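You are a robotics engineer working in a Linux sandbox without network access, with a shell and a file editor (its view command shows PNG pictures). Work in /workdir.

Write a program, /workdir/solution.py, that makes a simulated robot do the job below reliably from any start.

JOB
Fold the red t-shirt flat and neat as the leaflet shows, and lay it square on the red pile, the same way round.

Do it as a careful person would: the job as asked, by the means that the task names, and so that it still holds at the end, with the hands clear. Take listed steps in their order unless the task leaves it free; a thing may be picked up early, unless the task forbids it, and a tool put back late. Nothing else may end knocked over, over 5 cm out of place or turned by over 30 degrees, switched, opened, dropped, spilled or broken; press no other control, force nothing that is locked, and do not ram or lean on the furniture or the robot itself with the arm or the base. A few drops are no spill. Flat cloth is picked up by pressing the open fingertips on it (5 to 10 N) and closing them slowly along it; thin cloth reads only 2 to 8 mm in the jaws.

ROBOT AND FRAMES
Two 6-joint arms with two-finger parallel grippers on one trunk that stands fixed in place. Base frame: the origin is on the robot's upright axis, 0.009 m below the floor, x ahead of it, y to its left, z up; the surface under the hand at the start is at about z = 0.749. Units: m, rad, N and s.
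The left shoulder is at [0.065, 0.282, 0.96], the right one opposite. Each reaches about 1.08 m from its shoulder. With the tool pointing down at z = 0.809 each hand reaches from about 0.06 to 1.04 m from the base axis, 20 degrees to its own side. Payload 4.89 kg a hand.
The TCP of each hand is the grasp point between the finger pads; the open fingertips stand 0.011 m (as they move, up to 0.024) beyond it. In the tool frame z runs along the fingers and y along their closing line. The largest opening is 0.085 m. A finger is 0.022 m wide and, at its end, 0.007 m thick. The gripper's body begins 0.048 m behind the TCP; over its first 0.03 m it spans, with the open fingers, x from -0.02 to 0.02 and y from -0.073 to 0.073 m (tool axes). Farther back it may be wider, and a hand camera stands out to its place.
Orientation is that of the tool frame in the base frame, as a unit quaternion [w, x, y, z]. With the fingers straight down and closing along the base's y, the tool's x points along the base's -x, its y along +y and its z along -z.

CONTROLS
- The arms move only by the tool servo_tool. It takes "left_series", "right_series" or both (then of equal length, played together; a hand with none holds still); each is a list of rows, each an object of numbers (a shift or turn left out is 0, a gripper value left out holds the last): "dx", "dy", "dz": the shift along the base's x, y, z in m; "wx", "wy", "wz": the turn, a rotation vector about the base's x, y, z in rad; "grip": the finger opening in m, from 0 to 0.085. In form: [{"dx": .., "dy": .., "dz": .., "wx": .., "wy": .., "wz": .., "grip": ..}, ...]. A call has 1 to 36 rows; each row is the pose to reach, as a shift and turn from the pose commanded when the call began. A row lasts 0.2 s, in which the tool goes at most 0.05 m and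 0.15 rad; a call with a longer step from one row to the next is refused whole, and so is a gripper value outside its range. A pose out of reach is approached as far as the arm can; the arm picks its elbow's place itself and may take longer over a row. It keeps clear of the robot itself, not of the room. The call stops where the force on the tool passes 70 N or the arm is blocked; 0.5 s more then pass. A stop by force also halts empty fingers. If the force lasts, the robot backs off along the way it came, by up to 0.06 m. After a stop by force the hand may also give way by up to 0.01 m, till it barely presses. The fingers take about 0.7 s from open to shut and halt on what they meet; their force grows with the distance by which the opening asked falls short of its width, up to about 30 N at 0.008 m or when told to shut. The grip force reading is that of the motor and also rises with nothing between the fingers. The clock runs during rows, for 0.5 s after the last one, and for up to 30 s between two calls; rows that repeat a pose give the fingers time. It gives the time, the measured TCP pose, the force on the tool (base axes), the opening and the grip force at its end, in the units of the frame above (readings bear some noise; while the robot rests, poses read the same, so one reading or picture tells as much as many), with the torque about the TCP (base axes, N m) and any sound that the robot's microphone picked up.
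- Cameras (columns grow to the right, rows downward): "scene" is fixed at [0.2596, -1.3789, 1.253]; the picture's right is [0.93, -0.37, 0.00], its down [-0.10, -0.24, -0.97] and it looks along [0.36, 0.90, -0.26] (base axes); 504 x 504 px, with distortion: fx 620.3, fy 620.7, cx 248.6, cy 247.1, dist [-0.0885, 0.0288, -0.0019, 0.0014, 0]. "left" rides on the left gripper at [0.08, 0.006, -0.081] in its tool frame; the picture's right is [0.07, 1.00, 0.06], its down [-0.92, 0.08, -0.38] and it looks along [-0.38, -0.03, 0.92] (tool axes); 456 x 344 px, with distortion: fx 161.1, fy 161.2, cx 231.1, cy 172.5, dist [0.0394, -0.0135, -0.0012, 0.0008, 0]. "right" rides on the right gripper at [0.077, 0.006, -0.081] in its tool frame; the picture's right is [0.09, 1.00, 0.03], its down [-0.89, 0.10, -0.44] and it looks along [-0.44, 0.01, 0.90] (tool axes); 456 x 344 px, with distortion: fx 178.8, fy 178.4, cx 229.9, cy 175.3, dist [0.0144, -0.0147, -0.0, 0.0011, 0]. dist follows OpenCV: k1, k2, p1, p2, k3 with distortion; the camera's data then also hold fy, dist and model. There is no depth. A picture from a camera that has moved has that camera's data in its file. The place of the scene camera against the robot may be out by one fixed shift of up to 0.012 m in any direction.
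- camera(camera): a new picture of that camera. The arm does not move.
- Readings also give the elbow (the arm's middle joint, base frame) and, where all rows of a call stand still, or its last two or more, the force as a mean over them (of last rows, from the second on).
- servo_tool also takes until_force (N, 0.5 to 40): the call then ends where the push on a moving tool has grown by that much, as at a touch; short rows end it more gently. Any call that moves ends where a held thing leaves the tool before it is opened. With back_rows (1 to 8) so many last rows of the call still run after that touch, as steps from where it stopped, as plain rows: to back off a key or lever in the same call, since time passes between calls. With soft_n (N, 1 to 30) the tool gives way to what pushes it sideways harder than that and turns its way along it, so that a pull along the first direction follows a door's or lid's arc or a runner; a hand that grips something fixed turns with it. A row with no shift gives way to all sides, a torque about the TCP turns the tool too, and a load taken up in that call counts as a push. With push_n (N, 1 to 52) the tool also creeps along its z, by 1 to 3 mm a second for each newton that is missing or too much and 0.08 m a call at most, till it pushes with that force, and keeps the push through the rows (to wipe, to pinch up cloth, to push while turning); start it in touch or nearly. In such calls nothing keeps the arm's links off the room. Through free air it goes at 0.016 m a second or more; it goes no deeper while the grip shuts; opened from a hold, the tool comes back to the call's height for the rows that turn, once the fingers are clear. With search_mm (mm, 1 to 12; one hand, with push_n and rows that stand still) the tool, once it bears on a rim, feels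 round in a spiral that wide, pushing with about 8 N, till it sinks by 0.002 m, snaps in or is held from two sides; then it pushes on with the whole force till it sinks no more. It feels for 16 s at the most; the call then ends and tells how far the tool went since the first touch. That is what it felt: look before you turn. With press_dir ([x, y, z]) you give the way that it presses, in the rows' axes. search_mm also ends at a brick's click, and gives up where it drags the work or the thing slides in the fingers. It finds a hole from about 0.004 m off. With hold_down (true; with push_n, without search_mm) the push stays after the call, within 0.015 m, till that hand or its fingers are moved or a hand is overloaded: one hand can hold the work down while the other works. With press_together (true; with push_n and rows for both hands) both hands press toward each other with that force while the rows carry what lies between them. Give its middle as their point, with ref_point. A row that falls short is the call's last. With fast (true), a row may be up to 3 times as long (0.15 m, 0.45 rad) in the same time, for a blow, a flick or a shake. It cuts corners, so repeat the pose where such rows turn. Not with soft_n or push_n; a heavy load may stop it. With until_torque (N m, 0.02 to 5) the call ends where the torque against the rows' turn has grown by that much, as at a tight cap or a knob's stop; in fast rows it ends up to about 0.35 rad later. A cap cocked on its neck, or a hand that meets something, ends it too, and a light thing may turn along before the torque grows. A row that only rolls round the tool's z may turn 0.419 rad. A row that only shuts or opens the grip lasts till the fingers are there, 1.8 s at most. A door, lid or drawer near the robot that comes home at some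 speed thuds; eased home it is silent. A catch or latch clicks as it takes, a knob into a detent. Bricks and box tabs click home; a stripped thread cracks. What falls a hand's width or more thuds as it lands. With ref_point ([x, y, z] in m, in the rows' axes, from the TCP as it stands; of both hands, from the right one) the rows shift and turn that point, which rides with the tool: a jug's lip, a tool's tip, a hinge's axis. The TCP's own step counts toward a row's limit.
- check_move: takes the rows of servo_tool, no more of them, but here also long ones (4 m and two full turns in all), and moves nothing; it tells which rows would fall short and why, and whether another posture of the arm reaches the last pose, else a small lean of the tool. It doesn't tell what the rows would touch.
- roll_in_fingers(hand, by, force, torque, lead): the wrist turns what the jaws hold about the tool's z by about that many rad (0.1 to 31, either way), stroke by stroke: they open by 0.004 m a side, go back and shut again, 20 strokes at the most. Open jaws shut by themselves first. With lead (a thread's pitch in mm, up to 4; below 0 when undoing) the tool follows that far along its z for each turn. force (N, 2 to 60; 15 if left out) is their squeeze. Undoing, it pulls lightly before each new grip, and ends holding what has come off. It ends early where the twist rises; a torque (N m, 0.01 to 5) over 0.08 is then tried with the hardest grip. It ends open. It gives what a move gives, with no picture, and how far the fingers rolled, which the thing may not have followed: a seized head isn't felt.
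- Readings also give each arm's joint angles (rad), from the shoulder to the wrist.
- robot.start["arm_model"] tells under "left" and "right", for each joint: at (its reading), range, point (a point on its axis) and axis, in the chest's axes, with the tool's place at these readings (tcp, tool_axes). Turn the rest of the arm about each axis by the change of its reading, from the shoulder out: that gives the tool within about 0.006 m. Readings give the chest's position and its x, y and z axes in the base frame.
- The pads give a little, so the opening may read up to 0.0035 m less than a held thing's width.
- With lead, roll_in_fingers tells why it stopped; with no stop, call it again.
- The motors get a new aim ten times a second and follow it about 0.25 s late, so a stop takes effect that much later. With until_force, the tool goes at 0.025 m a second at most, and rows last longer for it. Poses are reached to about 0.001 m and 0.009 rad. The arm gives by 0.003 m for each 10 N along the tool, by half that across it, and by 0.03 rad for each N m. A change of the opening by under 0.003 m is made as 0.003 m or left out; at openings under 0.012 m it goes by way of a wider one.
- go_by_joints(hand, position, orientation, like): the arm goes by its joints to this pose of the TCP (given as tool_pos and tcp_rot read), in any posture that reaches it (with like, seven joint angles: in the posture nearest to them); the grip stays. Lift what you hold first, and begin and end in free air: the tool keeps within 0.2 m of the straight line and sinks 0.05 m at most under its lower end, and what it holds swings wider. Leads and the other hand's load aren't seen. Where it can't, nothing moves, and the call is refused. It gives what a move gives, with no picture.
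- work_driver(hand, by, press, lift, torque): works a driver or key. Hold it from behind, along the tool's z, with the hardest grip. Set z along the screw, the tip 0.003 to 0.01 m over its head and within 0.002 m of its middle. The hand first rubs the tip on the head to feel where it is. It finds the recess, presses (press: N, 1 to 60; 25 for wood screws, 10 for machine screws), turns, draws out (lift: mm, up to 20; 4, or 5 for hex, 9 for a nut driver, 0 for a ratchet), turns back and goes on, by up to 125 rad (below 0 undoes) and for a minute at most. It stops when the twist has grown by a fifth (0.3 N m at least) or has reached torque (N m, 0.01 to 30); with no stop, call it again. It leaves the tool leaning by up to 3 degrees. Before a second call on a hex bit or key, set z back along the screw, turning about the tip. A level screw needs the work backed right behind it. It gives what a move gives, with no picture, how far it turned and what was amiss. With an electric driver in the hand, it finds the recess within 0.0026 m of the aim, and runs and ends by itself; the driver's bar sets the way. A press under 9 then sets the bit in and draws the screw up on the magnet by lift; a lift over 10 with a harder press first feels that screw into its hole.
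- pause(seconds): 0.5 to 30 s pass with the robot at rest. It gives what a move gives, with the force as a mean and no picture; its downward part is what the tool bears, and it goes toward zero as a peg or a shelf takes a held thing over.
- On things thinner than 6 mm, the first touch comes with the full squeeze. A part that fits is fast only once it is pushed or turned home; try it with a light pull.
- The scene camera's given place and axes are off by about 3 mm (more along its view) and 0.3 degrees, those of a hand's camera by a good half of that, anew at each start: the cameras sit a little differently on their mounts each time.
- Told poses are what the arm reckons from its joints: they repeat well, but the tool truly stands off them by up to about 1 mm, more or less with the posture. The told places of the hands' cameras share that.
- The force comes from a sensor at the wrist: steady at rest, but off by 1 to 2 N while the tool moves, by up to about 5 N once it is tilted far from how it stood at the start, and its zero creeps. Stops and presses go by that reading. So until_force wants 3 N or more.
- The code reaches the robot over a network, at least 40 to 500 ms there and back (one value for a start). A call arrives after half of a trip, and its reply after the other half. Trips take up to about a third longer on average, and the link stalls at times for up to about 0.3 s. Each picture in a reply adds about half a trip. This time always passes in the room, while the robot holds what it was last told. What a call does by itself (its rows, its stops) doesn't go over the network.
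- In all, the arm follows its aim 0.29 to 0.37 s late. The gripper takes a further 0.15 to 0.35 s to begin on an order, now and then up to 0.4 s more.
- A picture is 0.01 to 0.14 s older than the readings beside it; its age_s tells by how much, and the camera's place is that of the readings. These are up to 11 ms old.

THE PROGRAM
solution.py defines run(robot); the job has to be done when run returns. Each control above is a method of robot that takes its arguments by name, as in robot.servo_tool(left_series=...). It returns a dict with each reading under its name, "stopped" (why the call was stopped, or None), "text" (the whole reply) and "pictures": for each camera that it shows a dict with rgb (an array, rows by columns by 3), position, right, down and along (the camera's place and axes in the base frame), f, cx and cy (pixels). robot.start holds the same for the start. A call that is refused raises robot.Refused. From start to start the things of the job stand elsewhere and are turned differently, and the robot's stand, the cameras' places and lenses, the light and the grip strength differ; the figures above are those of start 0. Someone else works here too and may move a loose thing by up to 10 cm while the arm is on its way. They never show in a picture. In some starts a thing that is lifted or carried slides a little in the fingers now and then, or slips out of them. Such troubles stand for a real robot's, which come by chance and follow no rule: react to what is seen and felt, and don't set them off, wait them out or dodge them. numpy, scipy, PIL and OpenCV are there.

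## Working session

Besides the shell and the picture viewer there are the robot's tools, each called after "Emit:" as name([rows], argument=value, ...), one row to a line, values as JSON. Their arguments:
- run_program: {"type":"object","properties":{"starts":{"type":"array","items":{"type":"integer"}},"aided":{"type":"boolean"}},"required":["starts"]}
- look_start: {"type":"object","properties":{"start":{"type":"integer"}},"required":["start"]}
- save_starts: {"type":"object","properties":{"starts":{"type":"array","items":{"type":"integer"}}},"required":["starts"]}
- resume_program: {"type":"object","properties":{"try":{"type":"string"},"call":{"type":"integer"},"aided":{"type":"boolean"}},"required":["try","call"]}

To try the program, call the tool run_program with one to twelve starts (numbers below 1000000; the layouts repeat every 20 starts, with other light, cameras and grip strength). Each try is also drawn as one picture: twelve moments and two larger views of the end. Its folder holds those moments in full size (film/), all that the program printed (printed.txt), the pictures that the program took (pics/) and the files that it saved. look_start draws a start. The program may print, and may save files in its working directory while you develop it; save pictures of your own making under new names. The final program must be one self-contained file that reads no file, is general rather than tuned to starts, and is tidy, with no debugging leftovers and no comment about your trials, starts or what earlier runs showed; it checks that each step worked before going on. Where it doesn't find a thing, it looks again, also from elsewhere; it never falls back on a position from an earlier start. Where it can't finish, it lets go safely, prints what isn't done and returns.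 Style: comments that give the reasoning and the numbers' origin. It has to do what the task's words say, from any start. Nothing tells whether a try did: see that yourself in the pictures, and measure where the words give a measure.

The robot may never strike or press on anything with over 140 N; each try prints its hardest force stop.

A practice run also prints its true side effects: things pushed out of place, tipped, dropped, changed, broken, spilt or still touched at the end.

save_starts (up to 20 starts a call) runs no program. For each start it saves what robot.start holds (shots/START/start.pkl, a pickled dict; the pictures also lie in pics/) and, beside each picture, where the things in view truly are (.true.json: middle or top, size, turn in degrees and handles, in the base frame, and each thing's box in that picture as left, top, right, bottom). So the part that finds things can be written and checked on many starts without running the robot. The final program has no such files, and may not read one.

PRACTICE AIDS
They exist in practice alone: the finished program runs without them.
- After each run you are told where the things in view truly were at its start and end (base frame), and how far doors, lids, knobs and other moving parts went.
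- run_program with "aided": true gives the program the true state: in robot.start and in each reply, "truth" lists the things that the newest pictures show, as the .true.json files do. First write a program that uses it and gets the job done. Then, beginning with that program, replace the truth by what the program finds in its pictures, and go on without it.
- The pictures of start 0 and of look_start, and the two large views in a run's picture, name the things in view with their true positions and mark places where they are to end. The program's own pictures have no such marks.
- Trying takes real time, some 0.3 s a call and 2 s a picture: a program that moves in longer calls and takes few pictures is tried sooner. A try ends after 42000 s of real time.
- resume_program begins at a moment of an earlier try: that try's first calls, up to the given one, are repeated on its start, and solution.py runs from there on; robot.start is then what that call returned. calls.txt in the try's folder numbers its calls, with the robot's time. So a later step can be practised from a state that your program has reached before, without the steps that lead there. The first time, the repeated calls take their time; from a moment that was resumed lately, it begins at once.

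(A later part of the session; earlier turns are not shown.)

```bash
cd /workdir && cat src/c_arms.py
```

```text
# ---------------------------------------------------------------- the arms' shape and reach
#
# A pose is six numbers: the place of the shut fingertips, the yaw of the line along which
# the fingers close (0: along y), and the level direction in which the fingers lean, as long
# as their angle from the vertical. Blending such numbers never winds the wrist the long way.

# Lengths between the joint axes, from robot.start['arm_model'].
UPPER_ARM, FOREARM, WRIST_INSET, WRIST_LINK, WRIST_TO_TCP = 0.425, 0.392, 0.134, 0.100, 0.242
TCP_TO_TIP = 0.024
REACH = UPPER_ARM + FOREARM - 0.008     # short of the straight elbow, where the arm crawls
ROLL_RANGE = 2.9                        # the last joint ends at 3.05 rad
BALLS = np.array([0.06, 0.06, 0.06, 0.07, 0.07, 0.05, 0.05, 0.05,    # upper arm, elbow, forearm
                  0.06, 0.06, 0.06, 0.05, 0.045,                     # wrist and gripper body
                  0.03, 0.026, 0.026, 0.02])                         # camera, knuckles, fingers
# The robot keeps an arm 3 cm off the other's upper arm, and a gripper 5.5 cm.
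GUARD = np.outer(np.arange(len(BALLS)) < 4, np.where(np.arange(len(BALLS)) < 11, 0.03, 0.055))
NEAREST = BALLS + BALLS[:, None] + np.maximum(GUARD, GUARD.T)
UP = np.array([0, 0, 1.0])


def rotation_of(poses):
    flat = poses.reshape(-1, 6)
    lean = Rotation.from_rotvec(np.c_[flat[:, 5], -flat[:, 4], np.zeros(len(flat))])
    turned = (lean * Rotation.from_rotvec(flat[:, 3:4] * UP)).as_matrix()
    return (turned * [-1, 1, -1]).reshape(poses.shape[:-1] + (3, 3))


def pose_from(tcp, rotation):
    fingers = rotation[:, 2]
    slope = np.hypot(*fingers[:2])
    pose = np.r_[tcp + TCP_TO_TIP * fingers, 0, fingers[:2] * np.arctan2(slope, -fingers[2]) / max(slope, 1e-9)]
    rest = rotation_of(pose).T @ rotation
    pose[3] = -angle_of(rest[:, 0])
    return pose


def pose_at(xy, z, closing, lean=(0, 0)):
    """The pose with the fingertips at a place, closing along a level direction."""
    return np.r_[xy, z, angle_of(closing) - np.pi / 2, lean]


def raised(pose, by):
    return pose + np.r_[0, 0, by, 0, 0, 0]


def withdrawn(poses):
    """Where hands go after letting go: back along their fingers, then up."""
    back = np.array(poses)
    back[..., :3] -= 0.045 * rotation_of(back)[..., 2]
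    return np.stack([back, raised(back, 0.08)], -2)


def tip_rise(opening):
    """How far open fingertips stand back from shut ones: 13 mm wide open, on 57 mm links."""
    return 0.057 - np.sqrt(0.057 ** 2 - (opening / 2 - 0.0063) ** 2)


class Arm:
    """Where an arm's links are in a pose, elbow up."""

    def __init__(self, hand, start):
        self.side = SIDE[hand]
        self.base = np.add(start['arm_model'][hand]['point'][0], start['chest position'])

    def shape(self, poses):
        """Middles of balls that cover the arm, its overreach, and its joints' spare travel."""
        rotation = rotation_of(poses)
        tool_x, tool_y, tool_z = np.moveaxis(rotation, -1, 0)
        tip = poses[..., :3]
        wrist = tip - (WRIST_TO_TCP + TCP_TO_TIP) * tool_z
        out = wrist - self.base
        radius = np.maximum(np.hypot(out[..., 0], out[..., 1]), 0.14)
        bearing = np.arctan2(out[..., 1], out[..., 0]) + self.side * np.arcsin(WRIST_INSET / radius)
        ahead = np.stack([np.cos(bearing), np.sin(bearing), 0 * bearing], -1)
        across = np.cross(UP, ahead)
        link = np.cross(tool_z, across)
        off_singular = np.linalg.norm(link, axis=-1)
        link /= np.maximum(off_singular, 1e-6)[..., None]
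        knee = wrist - WRIST_LINK * link
        run, rise = ((knee - self.base) * ahead).sum(-1), knee[..., 2] - self.base[2]
        span = np.hypot(run, rise)
        lift = np.arctan2(rise, run) + np.arccos(np.clip(
            (UPPER_ARM ** 2 + span ** 2 - FOREARM ** 2) / (2 * UPPER_ARM * span), -1, 1))
        upper = UPPER_ARM * (np.cos(lift)[..., None] * ahead + np.sin(lift)[..., None] * UP)
        inset = -self.side * WRIST_INSET * across
        elbow, end = self.base + upper, knee - inset
        balls = [self.base + inset + f * upper for f in (0.05, 0.38, 0.7, 1)]
        balls += [elbow + f * (end - elbow) for f in (0, 0.25, 0.5, 0.75, 1)]
        balls += [knee, wrist, tip - 0.19 * tool_z, tip - 0.12 * tool_z, tip - 0.11 * tool_z + 0.085 * tool_x,
                  tip - 0.075 * tool_z + 0.04 * tool_y, tip - 0.075 * tool_z - 0.04 * tool_y, tip - 0.02 * tool_z]
        roll = np.arctan2((np.cross(link, tool_x) * tool_z).sum(-1), -(link * tool_x).sum(-1))
        wound = poses[..., 3] - bearing
        roll = wound + wrap(roll - wound)
        balls = np.stack(balls, -2)
        off_trunk = np.hypot(balls[..., 0], balls[..., 1]) - BALLS - np.where(balls[..., 2] < 1.1, 0.1, 0.04)
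        spare = np.minimum.reduce([span - 0.25, radius - 0.25, 0.3 * (off_singular - 0.45),
                                   0.3 * (ROLL_RANGE - np.abs(roll)), off_trunk.min(-1)])
        return balls, span - REACH, spare

    def drawn_in(self, poses, margin=0):
        """The poses, each brought toward the shoulder by as much as it is out of reach."""
        poses = np.array(poses, float)
        for _ in range(4):
            out = poses[..., :2] - self.base[:2]
            over = np.maximum(self.shape(poses)[1] + margin, 0)
            poses[..., :2] -= out * (over / np.linalg.norm(out, axis=-1))[..., None]
        return poses


def gap_between(balls, other):
    apart = np.sqrt(np.abs((balls ** 2).sum(-1)[..., :, None] + (other ** 2).sum(-1)[..., None, :]
                           - 2 * balls @ np.swapaxes(other, -1, -2)))
    return (apart - NEAREST).min((-1, -2))


class Room:
    """What has been found out about the table and the things on it."""

    def __init__(self):
        self.z = ROUGH_TABLE_Z
        self.table = self.leaflet = self.pile = None
        self.pile_height = 0.065

    def gap(self, balls):
        """The least clearance of an arm from the things; fingers may touch table and pile."""
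        height = balls[..., 2] - self.z
        gap = (height - BALLS)[..., :-1].min(-1) + 0.015
        if self.pile:
            apart = np.maximum(self.pile.outside(balls), height - self.pile_height + 0.015)
            gap = np.minimum(gap, (apart - BALLS)[..., :-1].min(-1))
            # Tall furniture stands 0.12 m beyond the table's end that is farther from the pile;
            # beside the robot its handles halve that distance.
            ahead, aside = np.moveaxis(self.table.local(balls), -1, 0)
            beyond = -np.sign(self.table.local(self.pile.centre)[1]) * aside - TABLE_SIZE[1] / 2
            gap = np.minimum(gap, (np.where(ahead < -0.55, 0.06, 0.12) - beyond - BALLS).min(-1))
        if self.leaflet:
            behind_foot = self.leaflet.local(balls)[..., 0] + LEAFLET_SIZE[0] / 2
            off_face = (height * LEAFLET_LEAN - behind_foot * LEAFLET_HEIGHT) / np.hypot(LEAFLET_LEAN, LEAFLET_HEIGHT)
            apart = np.maximum.reduce([self.leaflet.outside(balls), height - LEAFLET_HEIGHT, off_face])
            gap = np.minimum(gap, (apart - BALLS).min(-1) - 0.015)
        return gap

    def free(self, points):
        """How far points on the table are from its rim, the pile and the leaflet."""
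        return np.minimum.reduce([-self.table.outside(points), self.pile.outside(points),
                                  self.leaflet.outside(points) - 0.01])

    def spots(self, margin):
        """Places on the table, 3 cm apart, with that much free room around them."""
        spots = self.table.world(lattice(*(np.arange(-size / 2, size / 2, 0.03) for size in TABLE_SIZE)))
        return spots[self.free(spots) > margin]


# ---------------------------------------------------------------- choosing hands and leans

IMPOSSIBLE = 100.0
LEVEL_LEANS = np.radians([0, 8, -8, 16, -16, 24, -24, 32, -32])
FREE_LEANS = np.array([[0, 0]] + [np.radians(tilt) * heading(a) for tilt in (12, 25, 40, 58)
                                  for a in np.radians(np.arange(0, 360, 36))])
LONGEST_LEAN = np.arctan2(WRIST_TO_TCP + TCP_TO_TIP, WRIST_LINK)    # puts the hand in line with the arm
STRETCHES = np.array([0.25, 0.45, 0.6, 0.75, 0.88, 1])              # shares of the way to that lean


def tightness(gap):
    """The cost of a clearance: nothing from 4 cm on, and prohibitive below zero."""
    return np.where(gap < 0, IMPOSSIBLE * (1 - gap), (np.maximum(0.04 - gap, 0) / 0.04) ** 2)


class Planner:
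    """Fits wished-for tracks of poses to the arms.

    Fingers that press on the table must both touch it, so in a track's `pressed` stages a
    hand may lean only about its closing line; in the others any way. A hand may also be
    turned by half a turn, and by `turns` where the closing line is not critical.
    """

    def __init__(self, arms, room):
        self.arms, self.room = arms, room

    def choices(self, hand, tracks, pressed, turn):
        """For tracks (..., stage, 6): poses (..., stage, lean, 6), their balls and their costs."""
        arm = self.arms[hand]
        tracks = np.array(tracks, float)
        yaw = np.unwrap(tracks[..., 3], axis=-1) + turn
        out = tracks[..., :2] - arm.base[:2]
        wound = yaw - np.arctan2(out[..., 1], out[..., 0]) - 0.2 * arm.side
        middle = (wound.max(-1, keepdims=True) + wound.min(-1, keepdims=True)) / 2
        tracks[..., 3] = yaw + wrap(middle) - middle
        longest = LONGEST_LEAN * out / np.linalg.norm(out, axis=-1, keepdims=True) - tracks[..., 4:]
        leans = np.concatenate([np.broadcast_to(FREE_LEANS, tracks.shape[:-1] + FREE_LEANS.shape),
                                STRETCHES[:, None] * longest[..., None, :]], -2)
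        level = np.resize(LEVEL_LEANS, leans.shape[-2])[:, None]
        weight = np.ones((tracks.shape[-2], 1))
        for stage in pressed:
            leans[..., stage, :, :] = level * np.moveaxis(heading(tracks[..., stage, 3]), 0, -1)[..., None, :]
            weight[stage] = 8
        poses = np.repeat(tracks[..., None, :], leans.shape[-2], -2)
        poses[..., 4:] += leans
        balls, over, spare = arm.shape(poses)
        gap = np.minimum.reduce([self.room.gap(balls), spare, -4 * over])
        return poses, balls, tightness(gap) + weight * (leans ** 2).sum(-1)

    def rough_cost(self, tracks, pressed=(0,)):
        """The cost of many sets of tracks (set, track, stage, 6), the arms taken one by one."""
        cost = {hand: np.min([self.choices(hand, tracks, pressed, turn)[2].min(-1).sum(-1)
                              for turn in (0, np.pi)], 0) for hand in HANDS}
        return np.min([sum(cost[hand][:, k] for k, hand in enumerate(order))
                       for order in itertools.permutations(HANDS, np.shape(tracks)[1])], 0)

    def plan(self, tracks, pressed=(0,), turns=(0,), orders=None, held=False):
        """The cheapest way to follow one or two tracks: its cost, and poses for each hand.

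        `orders` lists which hands may take the tracks. With `held`, the yaws stay as given.
        """
        best = (np.inf, None)
        for order in orders or itertools.permutations(HANDS, len(tracks)):
            ways = []
            for hand, track in zip(order, tracks):
                found = [(3 * turn ** 2, *self.choices(hand, track, pressed, turn + half))
                         for turn in turns for half in ((0,) if held else (0, np.pi))]
                ways.append([(way[0] + way[3].min(-1).sum(), *way) for way in found])
            for pair in sorted(itertools.product(*ways), key=lambda pair: sum(way[0] for way in pair))[:12]:
                if sum(way[0] for way in pair) >= best[0] or best[1] and max(way[0] for way in pair) > IMPOSSIBLE:
                    break
                cost, poses = self.together(order, [way[2:] for way in pair])
                cost += sum(way[1] for way in pair)
                if cost < best[0]:
                    best = (cost, dict(zip(order, poses)))
        return best

    def gap(self, order, poses):
        """The least clearance of these hands in poses (hand, ..., 6), from all that limits them."""
        shapes = [self.arms[hand].shape(part) for hand, part in zip(order, poses)]
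        gaps = [np.minimum.reduce([self.room.gap(balls), spare, -4 * over]) for balls, over, spare in shapes]
        return np.minimum.reduce(gaps + [gap_between(shapes[0][0], other[0]) for other in shapes[1:]])

    def together(self, order, ways):
        """Stage by stage, the leans that keep the arms apart, on the way too, and change least."""
        total, chosen = 0, []
        extra = np.zeros((len(ways), 1, 2))
        stages = len(ways[0][0])
        for stage in range(stages):
            poses, balls, costs = (np.array([way[k][stage] for way in ways]) for k in range(3))
            leans = poses[..., 4:] - poses[:, :1, 4:]
            costs += 0.5 * ((leans - extra) ** 2).sum(-1)
            for thorough in (False, True):
                if thorough:
                    joint = costs[0] if len(ways) == 1 else (
                        costs[0][:, None] + costs[1] + tightness(gap_between(balls[0][:, None], balls[1])))
                    picks = np.array(np.unravel_index(np.argsort(joint, axis=None)[:40], joint.shape))
                else:
                    picks = costs.argmin(1, keepdims=True)
                ends = np.take_along_axis(poses, picks[..., None], 1)[:, :, None]
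                before = chosen[-1][:, None, None] if chosen else ends
                passed = before + (ends - before) * np.linspace(0.2, 1, 5)[:, None]
                if chosen and stage == stages - 1:
                    away = [self.arms[hand].drawn_in(withdrawn(end[:, 0]), 0.01) for hand, end in zip(order, ends)]
                    passed = np.concatenate([passed, away], 2)
                gap = self.gap(order, passed).min(-1)
                cost = np.take_along_axis(costs, picks, 1).sum(0) + tightness(gap)
                if gap[0] > 0.035 or costs.min(1).max() > IMPOSSIBLE:
                    break
            total += cost.min()
            extra = np.take_along_axis(leans, picks[:, cost.argmin(), None, None], 1)
            chosen.append(ends[:, cost.argmin(), 0])
            if total > IMPOSSIBLE:
                break
        return total, np.swapaxes(chosen, 0, 1)


# ---------------------------------------------------------------- moving and looking

ROW_SHIFT, ROW_TURN, CALL_ROWS = 0.044, 0.14, 36      # just inside servo_tool's limits
WIDE_OPEN = 0.085
PRESS_N = 7                                           # the task asks for 5 to 10 N on cloth


class Hands:
    """The robot's controls in terms of poses."""

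    def __init__(self, robot, room):
        self.robot, self.room = robot, room
        self.arms = {hand: Arm(hand, robot.start) for hand in HANDS}
        self.pose = {}
        self.note(robot.start)

    def note(self, reply):
        self.reply = reply
        for hand in HANDS:
            rotation = Rotation.from_quat(np.roll(reply[hand + '_tcp_rot'], -1)).as_matrix()
            # Of the yaws a whole turn apart, only one lies within the last joint's range.
            pose = pose_from(np.array(reply[hand + '_tool_pos']), rotation)
            poses = pose + np.outer((0, 1, -1), (0, 0, 0, 2 * np.pi, 0, 0))
            self.pose[hand] = poses[self.arms[hand].shape(poses)[2].argmax()]

    def width(self, hand):
        return self.reply[hand + '_width']

    def force(self, hand):
        return np.array(self.reply[hand + '_ft_force'])

    def home(self, hand):
        """Where a hand waits: as far out to its own side as the room allows."""
        arm = self.arms[hand]
        poses = np.array([np.r_[arm.base + [0.42, aside * arm.side, 0.17], 0, 0, 0]
                          for aside in np.arange(0.03 if self.room.pile else -WRIST_INSET, -0.26, -0.02)])
        return poses[np.minimum(self.room.gap(arm.shape(poses)[0]), 0.04).argmax()]

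    def blend(self, tracks, pace=ROW_SHIFT):
        """Poses row by row from where the hands are through the stages of their tracks."""
        stops = np.array([np.vstack([self.pose[hand], track]) for hand, track in tracks.items()])
        paces = np.broadcast_to(pace, stops.shape[1] - 1)
        rows = []
        for k, step in enumerate(paces):
            leg = stops[:, k + 1] - stops[:, k]
            turn = np.hypot(leg[:, 3], np.linalg.norm(leg[:, 4:], axis=1)).max() * 1.15
            count = int(np.ceil(max(np.linalg.norm(leg[:, :3], axis=1).max() / step,
                                    turn / (ROW_TURN * max(1, step / ROW_SHIFT)), 1)))
            rows += [stops[:, k] + leg * (n + 1) / count for n in range(count)]
        return dict(zip(tracks, np.swapaxes(rows, 0, 1)))

    def play(self, rows, grip=None, **options):
        """Run rows of poses; `grip` is one opening or one for each row. True if a touch ended it."""
        count = len(next(iter(rows.values())))
        for first in range(0, count, CALL_ROWS):
            part = slice(first, first + CALL_ROWS)
            series = {}
            for hand, poses in rows.items():
                poses = np.vstack([self.pose[hand], poses[part]])
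                rotation = rotation_of(poses)
                tcp = poses[:, :3] - TCP_TO_TIP * rotation[:, :, 2]
                steps = np.c_[tcp[1:] - tcp[0], Rotation.from_matrix(rotation[1:] @ rotation[0].T).as_rotvec()]
                if grip is not None:
                    steps = np.c_[steps, np.broadcast_to(grip, count)[part]]
                series[hand + '_series'] = [dict(zip(('dx', 'dy', 'dz', 'wx', 'wy', 'wz', 'grip'), step))
                                            for step in steps.tolist()]
            try:
                self.note(self.robot.servo_tool(**series, **options))
            except self.robot.Refused as refusal:
                raise Setback(f'a move was refused: {refusal}')
            stopped = self.reply['stopped']
            if stopped and 'as much as was asked' in stopped:
                return True
            if stopped:
                raise Setback(stopped)
            short = max(np.linalg.norm(self.pose[hand][:3] - poses[part][-1][:3]) for hand, poses in rows.items())
            if short > 0.015 and 'push_n' not in options:
                raise Setback(f'a hand fell short by {short:.3f} m')
        return False

    def follow(self, tracks, pace=ROW_SHIFT, grip=None, **options):
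        if np.max(pace) > ROW_SHIFT:
            options['fast'] = True
        return self.play(self.blend(tracks, pace), grip, **options)

    def clearance(self, rows):
        """The least gap along rows of poses, for the arms against each other and the things."""
        shapes = [self.arms[hand].shape(np.atleast_2d(rows.get(hand, self.pose[hand]))) for hand in HANDS]
        return min(gap_between(shapes[0][0], shapes[1][0]).min(),
                   *(min(self.room.gap(balls).min(), spare.min() + 0.02) for balls, _, spare in shapes))

    def go(self, goals, grip=None, then=None):
        """Bring empty hands to poses through free air. A hand with no goal makes way, also for
        the tracks `then` that are to follow."""
        goals = dict(goals)
        for hand in HANDS:
            if hand not in goals:
                other, = goals
                ahead = self.blend({other: np.vstack([goals[other], *(then or {}).values()])})[other]
                crowded = gap_between(self.arms[other].shape(ahead)[0], self.arms[hand].shape(self.pose[hand])[0])
                goals[hand] = self.home(hand) if crowded.min() < 0.08 else self.pose[hand]
        best = (-np.inf, None)
        for height, *styles in itertools.product((0.13, 0.34), *[('direct', 'early', 'late', 'by home')] * 2):
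            tracks = {}
            for hand, style in zip(HANDS, styles):
                leave, arrive = (raised(pose, max(0, self.room.z + height - pose[2]))
                                 for pose in (self.pose[hand], goals[hand]))
                middle = {'direct': (leave + arrive) / 2, 'early': arrive, 'late': leave,
                          'by home': self.home(hand)}[style]
                tracks[hand] = [leave, middle, arrive, goals[hand]]
            rows = {hand: self.arms[hand].drawn_in(poses) for hand, poses in self.blend(tracks, 0.04).items()}
            worth = min(self.clearance(rows), 0.03) - 2e-4 * len(rows['left'])
            if worth > best[0]:
                best = (worth, rows)
        if self.clearance(best[1]) < min(self.clearance({}), 0) - 0.015:
            log('noway', self.pose, goals, self.clearance(best[1]), self.clearance(goals))
            raise Setback('no clear way for the hands')
        self.play(best[1], grip)

    def picture(self, hand):
        """A picture from a hand's camera, with a mask of what the robot itself hides in it."""
        picture = dict(self.robot.camera(camera=hand)['pictures'][hand])
        rows, cols = picture['rgb'].shape[:2]
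        pixels = np.stack(np.meshgrid(np.arange(1.5, cols, 4), np.arange(1.5, rows, 4)), -1)
        lens = np.array([[picture['f'], 0, picture['cx']], [0, picture.get('fy', picture['f']), picture['cy']], [0, 0, 1]])
        flat = cv2.undistortPoints(pixels.reshape(-1, 1, 2), lens, np.array(picture.get('dist', (0,) * 5), float))[:, 0]
        rays = np.c_[flat, np.ones(len(flat))] @ np.array([picture['right'], picture['down'], picture['along']])
        rays /= np.linalg.norm(rays, axis=1, keepdims=True)
        # Its own fingers hide all beyond the line from the lens over the fingertips' edge.
        rotation = rotation_of(self.pose[hand])
        to_edge = (self.pose[hand][:3] - picture['position']) @ rotation + [0.015, 0, 0.002]
        in_tool = rays @ rotation
        hidden = in_tool[:, 0] * to_edge[2] < in_tool[:, 2] * to_edge[0]
        for other in HANDS:
            balls = self.arms[other].shape(self.pose[other])[0] - picture['position']
            for ball, radius in list(zip(balls, BALLS + 0.025))[:9 if other == hand else None]:
                hidden |= rays @ ball > np.sqrt(max(ball @ ball - radius ** 2, 0))
        picture['hidden'] = cv2.resize(hidden.reshape(pixels.shape[:2]).astype(np.uint8), (cols, rows),
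                                       interpolation=cv2.INTER_NEAREST)
        return picture

    def viewpoint(self, hand, target, height, over=None):
        """A pose from which a hand's camera sees the target from as nearly above `over` as the
        arm allows, and its cost. The clear part of the picture lies around the fingers' direction."""
        arm = self.arms[hand]
        over = target if over is None else over
        out = unit(over - arm.base[:2])
        back, turn, tilt, higher = lattice(np.arange(-0.06, 0.7, 0.03), np.radians([0, 25, -25, 50, -50]),
                                           np.radians([0, 7]), [0, 0.08, 0.16]).reshape(-1, 4).T
        lens = np.c_[over - back[:, None] * out, self.room.z + height + higher]
        yaw = angle_of(out) + turn
        aim = target - lens[:, :2]
        slope = np.maximum(np.linalg.norm(aim, axis=1), 1e-6)
        lean = aim * (np.arctan2(slope, height + higher) / slope)[:, None] + (heading(yaw) * (tilt - 0.06)).T
        poses = np.c_[lens, yaw, lean]
        poses[:, :3] += rotation_of(poses) @ [-0.078, 0, 0.105]
        balls, too_far, spare = arm.shape(poses)
        cost = (0.1 * tightness(np.minimum.reduce([self.room.gap(balls), spare, -4 * too_far]))
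                + np.abs(back) + 0.02 * np.abs(turn) + 0.3 * tilt + 0.6 * higher)
        return cost.min(), poses[cost.argmin()]

    def look(self, target, height, over=None, hands=HANDS):
        """A picture of a place on the table, taken by the hand that has the better view."""
        views = {hand: self.viewpoint(hand, target, height, over) for hand in hands}
        hand = min(views, key=lambda hand: views[hand][0] + 0.05 * np.linalg.norm(views[hand][1][:3] - self.home(hand)[:3]))
        goals = {other: self.home(other) for other in HANDS}
        goals[hand] = views[hand][1]
        self.go(goals)
        return self.picture(hand)
```

```bash
cd /workdir && cat src/d_shirt.py src/e_scout.py src/f_moves.py
```

```text
# ---------------------------------------------------------------- the shirt in the pictures
#
# The shirt's frame has its origin in the middle of the body and its first axis toward the
# collar. The outline was measured on the shirt lying flat.

LENGTH, HALF_WIDTH = 0.486, 0.171
TOP = LENGTH / 2
HALF_OUTLINE = np.array([(-TOP, HALF_WIDTH),                 # corner of the hem
                         (TOP - 0.197, HALF_WIDTH),          # armpit
                         (TOP - 0.197, 0.218),               # lower corner of the cuff
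                         (TOP - 0.117, 0.264),               # upper corner of the cuff
                         (TOP - 0.050, 0.150),               # shoulder
                         (TOP, 0.050),                       # side of the collar
                         (TOP - 0.008, 0.025)])              # back of the neck
OUTLINE = resample(np.vstack([HALF_OUTLINE, HALF_OUTLINE[::-1] * [1, -1]]))
SHIRT_AREA = cv2.contourArea(OUTLINE.astype(np.float32))
FOLDED_SIZE = (0.244, 0.208)   # between the leaflet's 25 by 20 cm and the pile's 24.4 by 21.5
CREASE = FOLDED_SIZE[1] / 2


def folded_outline(sides, halved=False):
    """The outline with these sides (1: left, -1: right) folded in, and the hem up if halved."""
    low = [0 if halved else -1, -CREASE if -1 in sides else -1]
    return np.clip(OUTLINE, low, [1, CREASE if 1 in sides else 1])


class Sight:
    """The shirt as seen from above."""

    def __init__(self, grid, mask, printed):
        self.grid, self.mask = grid, mask
        self.rim = grid.outline(mask)
        self.centre = grid.xy[mask].mean(0)
        self.area = mask.sum() * grid.cell ** 2
        self.depths = grid.cell * np.where(mask, ndimage.distance_transform_edt(mask) - 0.5,
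                                           0.5 - ndimage.distance_transform_edt(~mask))
        self.printed = grid.xy[(self.depths > 0.005) & printed]

    def depth(self, points):
        """How far points lie inside the rim."""
        pixels = (np.atleast_2d(points) - self.grid.origin) / self.grid.cell
        return ndimage.map_coordinates(self.depths, pixels.T[::-1], order=1, mode='nearest')

    def edge(self, point, outward):
        """Where the line through a point leaves the cloth, as near that point as it does."""
        steps = np.arange(-0.08, 0.08, 0.001)
        inside = self.depth(point + steps[:, None] * outward) > 0
        leaves = steps[:-1][inside[:-1] & ~inside[1:]]
        if not len(leaves):
            raise Setback('an edge of the shirt is not where it should be')
        return point + leaves[np.abs(leaves).argmin()] * outward

    def corners(self, arm=0.026, widest=np.radians(130)):
        """Where the rim juts out: its index there, the angle, and the direction into the cloth."""
        steps = round(arm / RIM_STEP)
        ahead, behind = (np.roll(self.rim, k, 0) - self.rim for k in (-steps, steps))
        angles = (angle_of(behind.T) - angle_of(ahead.T)) % (2 * np.pi)
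        sharpest = angles == ndimage.minimum_filter1d(angles, 2 * steps + 1, mode='wrap')
        return [(k, angles[k], heading(angle_of(ahead[k]) + angles[k] / 2))
                for k in np.flatnonzero(sharpest & (angles < widest))]

    def hem(self):
        """The two corners of the hem, or None: a straight edge as long as the shirt is wide,
        from which both sides leave at right angles."""
        best = (1, None)
        for (first, *_), (second, *_) in itertools.permutations(self.corners(0.04), 2):
            rim = np.roll(self.rim, -first, 0)
            last = (second - first) % len(rim)
            along, inward = Frame(rim[0], angle_of(rim[last] - rim[0])).local(rim).T
            if last + 90 < len(rim):
                width = along[last]
                sides = np.r_[along[-45:], along[last:last + 45] - width]
                flaw = max(abs(width - 2 * HALF_WIDTH + 0.015) / 0.05, np.abs(inward[:last]).max() / 0.04,
                           np.abs(sides).max() / 0.04, 0.06 / max(min(inward[-45], inward[last + 45]), 1e-3))
                if flaw < best[0]:
                    best = (flaw, rim[[0, last]])
        return best[1]

    def shows_front(self, hem):
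        """Whether the print's lettering shows, which lies half way up the front.

        A collar end that has flopped over onto the back shows print too, but nearer the fold.
        """
        up, across = hem.local(self.printed).T
        return ((np.abs(up - TOP) < 0.03) & (np.abs(np.abs(across) - 0.05) < 0.02)).sum() > 60

    def fit(self, outline, guess):
        """The shirt's frame if it has this outline, and the worst misfit either way."""
        def misfit(place):
            return self.depth(Frame(place[:2], place[2]).world(outline[::3]))

        place = np.r_[guess.centre, guess.angle]
        place[:2] += self.rim.mean(0) - guess.world(outline.mean(0))
        for scale in (0.02, 0.004):
            place = optimize.least_squares(misfit, place, loss='cauchy', f_scale=scale, x_scale=(1, 1, 5)).x
        frame = Frame(place[:2], place[2])
        seen = frame.local(self.rim)
        return frame, max(cKDTree(outline).query(seen)[0].max(), cKDTree(seen).query(outline)[0].max())


def find_pile(picture, z, near):
    """The pile's footprint, its first axis toward the collar, and the cells of its print; or None.

    The pizza slice points away from the collar, so its cells are skewed that way.
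    """
    grid = Grid(near, 0.34, 0.002)
    colours, shown = grid.draw(picture, z)
    if shown.mean() < 0.2:
        return None
    colours = balanced(colours, shown)
    printed = ndimage.binary_opening(yellow(colours) & shown)
    red = ndimage.binary_opening(ndimage.binary_closing(cloth(colours)) & shown, iterations=2)
    for blob in blobs(ndimage.binary_opening(ndimage.binary_fill_holes(red), iterations=6), 0.035 / grid.cell ** 2):
        slices = blobs(ndimage.binary_fill_holes(printed & blob), 0.002 / grid.cell ** 2)
        centre, size, degrees = cv2.minAreaRect(grid.xy[blob].astype(np.float32))
        if slices and max(size) < 0.31 and shown[ndimage.binary_dilation(blob, iterations=3)].all():
            cells = grid.xy[max(slices, key=np.sum)]
            quarter = min(range(4), key=lambda k: np.mean(
                ((cells - cells.mean(0)) @ heading(np.radians(degrees + 90 * k))) ** 3))
            return Frame(centre, wrap(np.radians(degrees + 90 * quarter)), np.roll(size, quarter)), cells
    return None


# ---------------------------------------------------------------- finding the things

PINCH_OPENING = 0.044
CLOTH_HEIGHT = 0.004           # the level of a flat shirt's rim: two layers


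class Scout:
    """Looks and feels, and keeps the room's description up to date."""

    def __init__(self, hands, planner):
        self.hands, self.planner, self.room = hands, planner, hands.room
        self.shirt_at = self.pile_print = None

    def survey(self):
        """Find the heap, the pile, the table and the leaflet, keeping above the leaflet's height."""
        hands, room = self.hands, self.room
        pictures, shirts = [], []
        for ahead, aside in ((0.5, 0.22), (0.68, 0.25), (0.95, 0.3), (0.6, 0.6), (1.0, 0.0)):
            hands.go({hand: hands.viewpoint(hand, np.array([ahead, aside * SIDE[hand] - 0.1]), 0.65,
                                            np.array([0.65, 0.3 * SIDE[hand] - 0.05]))[1] for hand in HANDS}, WIDE_OPEN)
            pictures += [hands.picture(hand) for hand in HANDS]
            shirts = find_shirts(pictures, room.z) if len(pictures) > 4 else []
            if len(shirts) == 2:
                break
        else:
            raise GiveUp('the shirt and the pile were not both found')
        pictures.append(hands.robot.camera(camera='scene')['pictures']['scene'])
        for felt in (False, True):
            room.table = find_table(pictures, room.z, shirts[0])
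            room.leaflet = find_leaflet(pictures, room.z, room.table)
            shirts = find_shirts(pictures[:-1], room.z, room.table)
            if len(shirts) < 2 or not room.leaflet:
                raise GiveUp('the things on the table were not all found')
            self.shirt_at, room.pile = shirts[0], Frame(shirts[1], room.table.angle, (0.28, 0.28))
            if not felt:
                spots = room.spots(0.08)
                apart = np.linalg.norm(spots - self.shirt_at, axis=1)
                room.z = self.feel(spots[apart > 0.3], apart[apart > 0.3], room.z)
        room.pile_height = self.feel(room.pile.world([(0, 0), (-0.04, 0)]), [0, 0.1], room.z + room.pile_height) - room.z
        self.measure_pile()

    def feel(self, spots, dislike, rough_z):
        """The height of the surface, by a touch at the handiest of some spots."""
        tracks = np.array([[[pose_at(spot, rough_z + 0.03, (0, 1))]] for spot in spots])
        cost, plan = self.planner.plan(tracks[np.argmin(self.planner.rough_cost(tracks) + dislike)])
        if cost > IMPOSSIBLE:
            raise GiveUp('the table or the pile is out of reach')
        (hand, (pose,)), = plan.items()
        self.hands.go({hand: pose}, PINCH_OPENING)
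        touched = self.hands.follow({hand: [raised(pose, -0.065)]}, 0.002, until_force=4)
        # A leaning finger touches with the corner of its 22 mm wide tip.
        lean = np.linalg.norm(pose[4:])
        z = self.hands.pose[hand][2] + tip_rise(PINCH_OPENING) - 0.011 * np.sin(lean)
        self.hands.follow({hand: [raised(pose, 0.06)]})
        if not touched:
            raise GiveUp('no surface was felt where one was seen')
        return z

    def sight_pile(self):
        room = self.room
        for height, back in ((0.48, 0), (0.6, 0.05), (0.7, 0.15)):
            picture = self.hands.look(room.pile.centre, height, room.pile.centre - back * room.table.axes[0])
            found = find_pile(picture, room.z + room.pile_height - 0.005, room.pile.centre)
            if found:
                return found
        raise Setback('the pile was not recognised')

    def measure_pile(self):
        self.room.pile, self.pile_print = self.sight_pile()

    def shirt_in(self, pictures):
        """The shirt in these pictures or None, and places at its rim that they do not show."""
        room = self.room
        grid = Grid(self.shirt_at, 0.6, 0.002)
        within = (room.table.outside(grid.xy) < 0.03) & (room.leaflet.outside(grid.xy) > 0)
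        common, count, printed = cloth_from_above(grid, pictures, room.z + CLOTH_HEIGHT, within)
        common = ndimage.binary_opening(common & (room.pile.outside(grid.xy) > 0.012), iterations=2)
        found = blobs(ndimage.binary_fill_holes(common), 0.012 / grid.cell ** 2)
        if not found:
            return None, []
        mask = max(found, key=np.sum)
        return Sight(grid, mask, printed > 0.2), grid.xy[ndimage.binary_dilation(mask, iterations=4) & (count == 0)]

    def sight_shirt(self):
        """The whole shirt, from above and from either side, so that only its footprint counts."""
        hands, table = self.hands, self.room.table
        for target in (self.shirt_at, *table.world([(-0.1, 0.3), (-0.1, 0), (0.15, 0.2)])):
            self.shirt_at = target
            pictures = [hands.look(target, 0.62)]
            sight, unseen = self.shirt_in(pictures)
            if sight:
                break
        else:
            raise GiveUp('the shirt is not on the table')
        self.shirt_at = sight.centre
        radius = np.linalg.norm(sight.rim - sight.centre, axis=1).max()
        for hand in HANDS:
            over = sight.centre + [0, SIDE[hand] * min(radius + 0.03, 0.2)]
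            pictures.append(hands.look(sight.centre, min(0.2 + 1.2 * radius, 0.55), over, [hand]))
        for _ in range(4):
            sight, unseen = self.shirt_in(pictures)
            if not sight:
                break
            if not len(unseen):
                self.shirt_at = sight.centre
                return sight
            pictures.append(hands.look(unseen[len(unseen) // 2], 0.55))
        raise Setback('the shirt could not be seen whole')

    def still_there(self, sight, hand, spot):
        """Whether the hand's camera shows the cloth around a spot as it was sighted."""
        grid = Grid(spot, 0.3, 0.002)
        colours, shown = grid.draw(self.hands.picture(hand), self.room.z + CLOTH_HEIGHT)
        depth = sight.grid.read(sight.depths, grid.xy)
        bare = shown & (depth < 0) & (self.room.free(grid.xy) > 0)
        if bare.sum() < 1000:
            return True        # the other hand is in the way, and its own camera will tell
        seen = cloth(balanced(colours, bare))
        near = shown & (np.linalg.norm(grid.xy - spot, axis=-1) < 0.06)
        inside, beside = seen[near & (depth > 0.005)], seen[near & (np.abs(depth + 0.011) < 0.005)]
        log('still', inside.mean().round(2), beside.sum() / max(beside.size, 1))
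        # High folds hide some of the table beside the rim, so that test is the milder one.
        return inside.sum() >= 0.9 * inside.size and beside.sum() <= 0.75 * beside.size


# ---------------------------------------------------------------- the tracks of each step
#
# Each step is laid out in the shirt's frame, so that it can be tried on paper for any place
# on the table. A track begins where the finger on the cloth stands during the pinch.

BITE = 0.025                   # from the cloth's edge to that finger
LAYER = 0.0028                 # fingertips on the flat shirt's two layers stand 5.6 mm high
SLOPE_SHARE = 0.55
HANG = LENGTH + 0.035          # held this high by any edge, the shirt clears the table
LET_GO_LEAN = np.radians(35)   # fingers that point back along the cloth leave its edge flat
CREASE_OPENING = 0.056         # the eight layers of the last crease bulge further out
CREASE_HELD = 0.022            # how far that crease comes to lie behind the fingertips


def pinch_pose(spot, z, inward, layers=2, opening=PINCH_OPENING):
    """Open fingers with one tip on a spot of the cloth. They lean so that the other tip,
    beyond the cloth's edge, is just clear of the table."""
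    slope = (SLOPE_SHARE * layers * LAYER) / opening
    return pose_at(spot - inward * opening / 2, z + 0.005, inward, slope * inward)


def carried(before, after, stages):
    """Stages between two pairs of poses, in which the pair turns about its middle as one body."""
    pairs = np.array([before, after])
    middles = pairs[..., :2].mean(1, keepdims=True)
    pairs[..., :2] -= middles
    turn = wrap(angle_of(pairs[1, 0]) - angle_of(pairs[0, 0]))
    pairs[1, :, 3] = pairs[0, :, 3] + turn + wrap(pairs[1, :, 3] - pairs[0, :, 3] - turn)
    poses = np.zeros((2, stages, 6))
    for k, share in enumerate(np.linspace(0, 1, stages + 2)[1:-1]):
        for pair, middle, weight, angle in zip(pairs, middles, (1 - share, share), turn * np.array([share, share - 1])):
            axes = Frame((0, 0), angle).axes
            poses[:, k] += weight * np.c_[middle + pair[:, :2] @ axes, pair[:, 2], pair[:, 3] + angle, pair[:, 4:] @ axes]
    return poses


def joined(first, second, stages=3):
    """Two pairs of tracks, with the carry from the one to the other."""
    first, second = np.array(first), np.array(second)
    return np.concatenate([first, carried(first[:, -1], second[:, 0], stages), second], 1)


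def lay_tracks(frame, z, span=2 * (HALF_WIDTH - BITE), closing=((1, 0), (1, 0))):
    """Lay the hanging shirt down a 45 degree slope, so that it trails behind the hands."""
    end = BITE - TOP
    stages = ((end + HANG, HANG, 0), (end + HANG / 2, HANG / 2, 0), (end + 0.05, 0.045, 0.7), (end, 0.016, 0.7))
    return [[pose_at(frame.world((along, side * span / 2)), z + height, across @ frame.axes,
                     share * LET_GO_LEAN * frame.axes[0]) for along, height, share in stages]
            for side, across in zip((1, -1), closing)]


def fold_tracks(spots, landings, z, layers, stages):
    """Carry cloth over a crease. The arc is a quarter flatter than a circle, or it would lift the crease."""
    return [[pinch_pose(spot, z, unit(landing - spot), layers)]
            + [pose_at(spot + (landing - spot) * (1 - np.cos(np.pi * share)) / 2,
                       z + 0.005 + share * (2 * layers * LAYER + 0.003)
                       + 0.375 * np.linalg.norm(landing - spot) * np.sin(np.pi * share),
                       landing - spot, share * LET_GO_LEAN * unit(spot - landing))
               for share in np.linspace(0, 1, stages)[1:]] for spot, landing in zip(spots, landings)]


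def within_edges(sight, spot, *outward):
    """The spot, moved till it is one bite from the true edges in these directions."""
    for direction in outward if sight else ():
        spot = sight.edge(spot, direction) - BITE * direction
    return spot


def side_tracks(frame, z, side, sight=None, stages=3):
    """One hand takes the hem's corner, the other the cuff near its upper corner."""
    up, out = frame.axes * [[1], [side]]
    hem, cuff = frame.world(HALF_OUTLINE[[0, 3]] * [1, side])
    if sight:
        cuff = sight.rim[np.argmax(sight.rim @ (out + 0.25 * up))]
    spots = np.array([within_edges(sight, hem + BITE * (up - out), out, -up),
                      within_edges(sight, cuff - 0.012 * up, out) - (0 if sight else BITE) * out])
    landings = frame.world(frame.local(spots) * [1, -1] + [0, 2 * side * CREASE])
    return fold_tracks(spots, landings, z, 2, stages)


def hem_tracks(frame, z, sight=None, stages=3):
    """Both hands take the hem by the creases; it ends 1 cm short of the collar's top, as on the pile."""
    spots = np.array([within_edges(sight, frame.world((BITE - TOP, side * (CREASE - BITE))),
                                   side * frame.axes[1], -frame.axes[0]) for side in (1, -1)])
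    landings = frame.world(np.c_[np.full(2, TOP - 0.01 - BITE), frame.local(spots)[:, 1]])
    return fold_tracks(spots, landings, z, 4, stages)


def lift_tracks(frame, z, sight=None):
    """Peel the folded shirt off the table by its last crease, where the fingers clamp the flaps too."""
    up, left = frame.axes
    spots = [within_edges(sight, frame.world((BITE, side * (CREASE - BITE))), -up, side * left) for side in (1, -1)]
    return [[pinch_pose(spot, z, up, 4, CREASE_OPENING)]
            + [pose_at(spot + along * up, z + height, up) for along, height in ((0.04, 0.13), (0.16, 0.3))]
            for spot in spots]


def pile_tracks(pile, z, span, skew):
    """Draw the hanging shirt from the pile's far edge to its near one, which turns it over.

    With a skew it is drawn aslant, from one far corner on: it then hangs tilted, and the hands
    stay to that side of the pile, which spares an arm that reaches across up to 9 cm.
    """
    ahead = heading(pile.angle + skew)
    ends = pile.world([(CREASE_HELD - FOLDED_SIZE[0] / 2, side * span / 2) for side in (-1, 1)])
    tracks = []
    for end in ends:
        hang = (Frame(pile.centre, pile.angle, FOLDED_SIZE).corners() @ ahead).max() - end @ ahead
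        stages = ((hang - 0.11, hang + 0.03, 0), (hang + 0.01, hang + 0.018, 0), (hang / 2 + 0.005, hang / 2 + 0.014, 0.3),
                  (0.025, 0.04, 0.85), (0, 0.02, 1))
        tracks.append([pose_at(end + along * ahead, z + height, -heading(pile.angle + (1 - share) * skew),
                               share * 0.5 * LET_GO_LEAN * ahead) for along, height, share in stages])
    return tracks


def slide_tracks(frame, goal, z, spots):
    """Fingertips that press on these spots of the shirt shift and turn it into another frame."""
    turn = wrap(goal.angle - frame.angle)
    frames = [Frame(frame.centre + share * (goal.centre - frame.centre), frame.angle + share * turn)
              for share in np.linspace(0, 1, 5)]
    return [[pose_at(at.world(spot), z + 0.005, at.axes[1]) for at in frames] for spot in spots]
```

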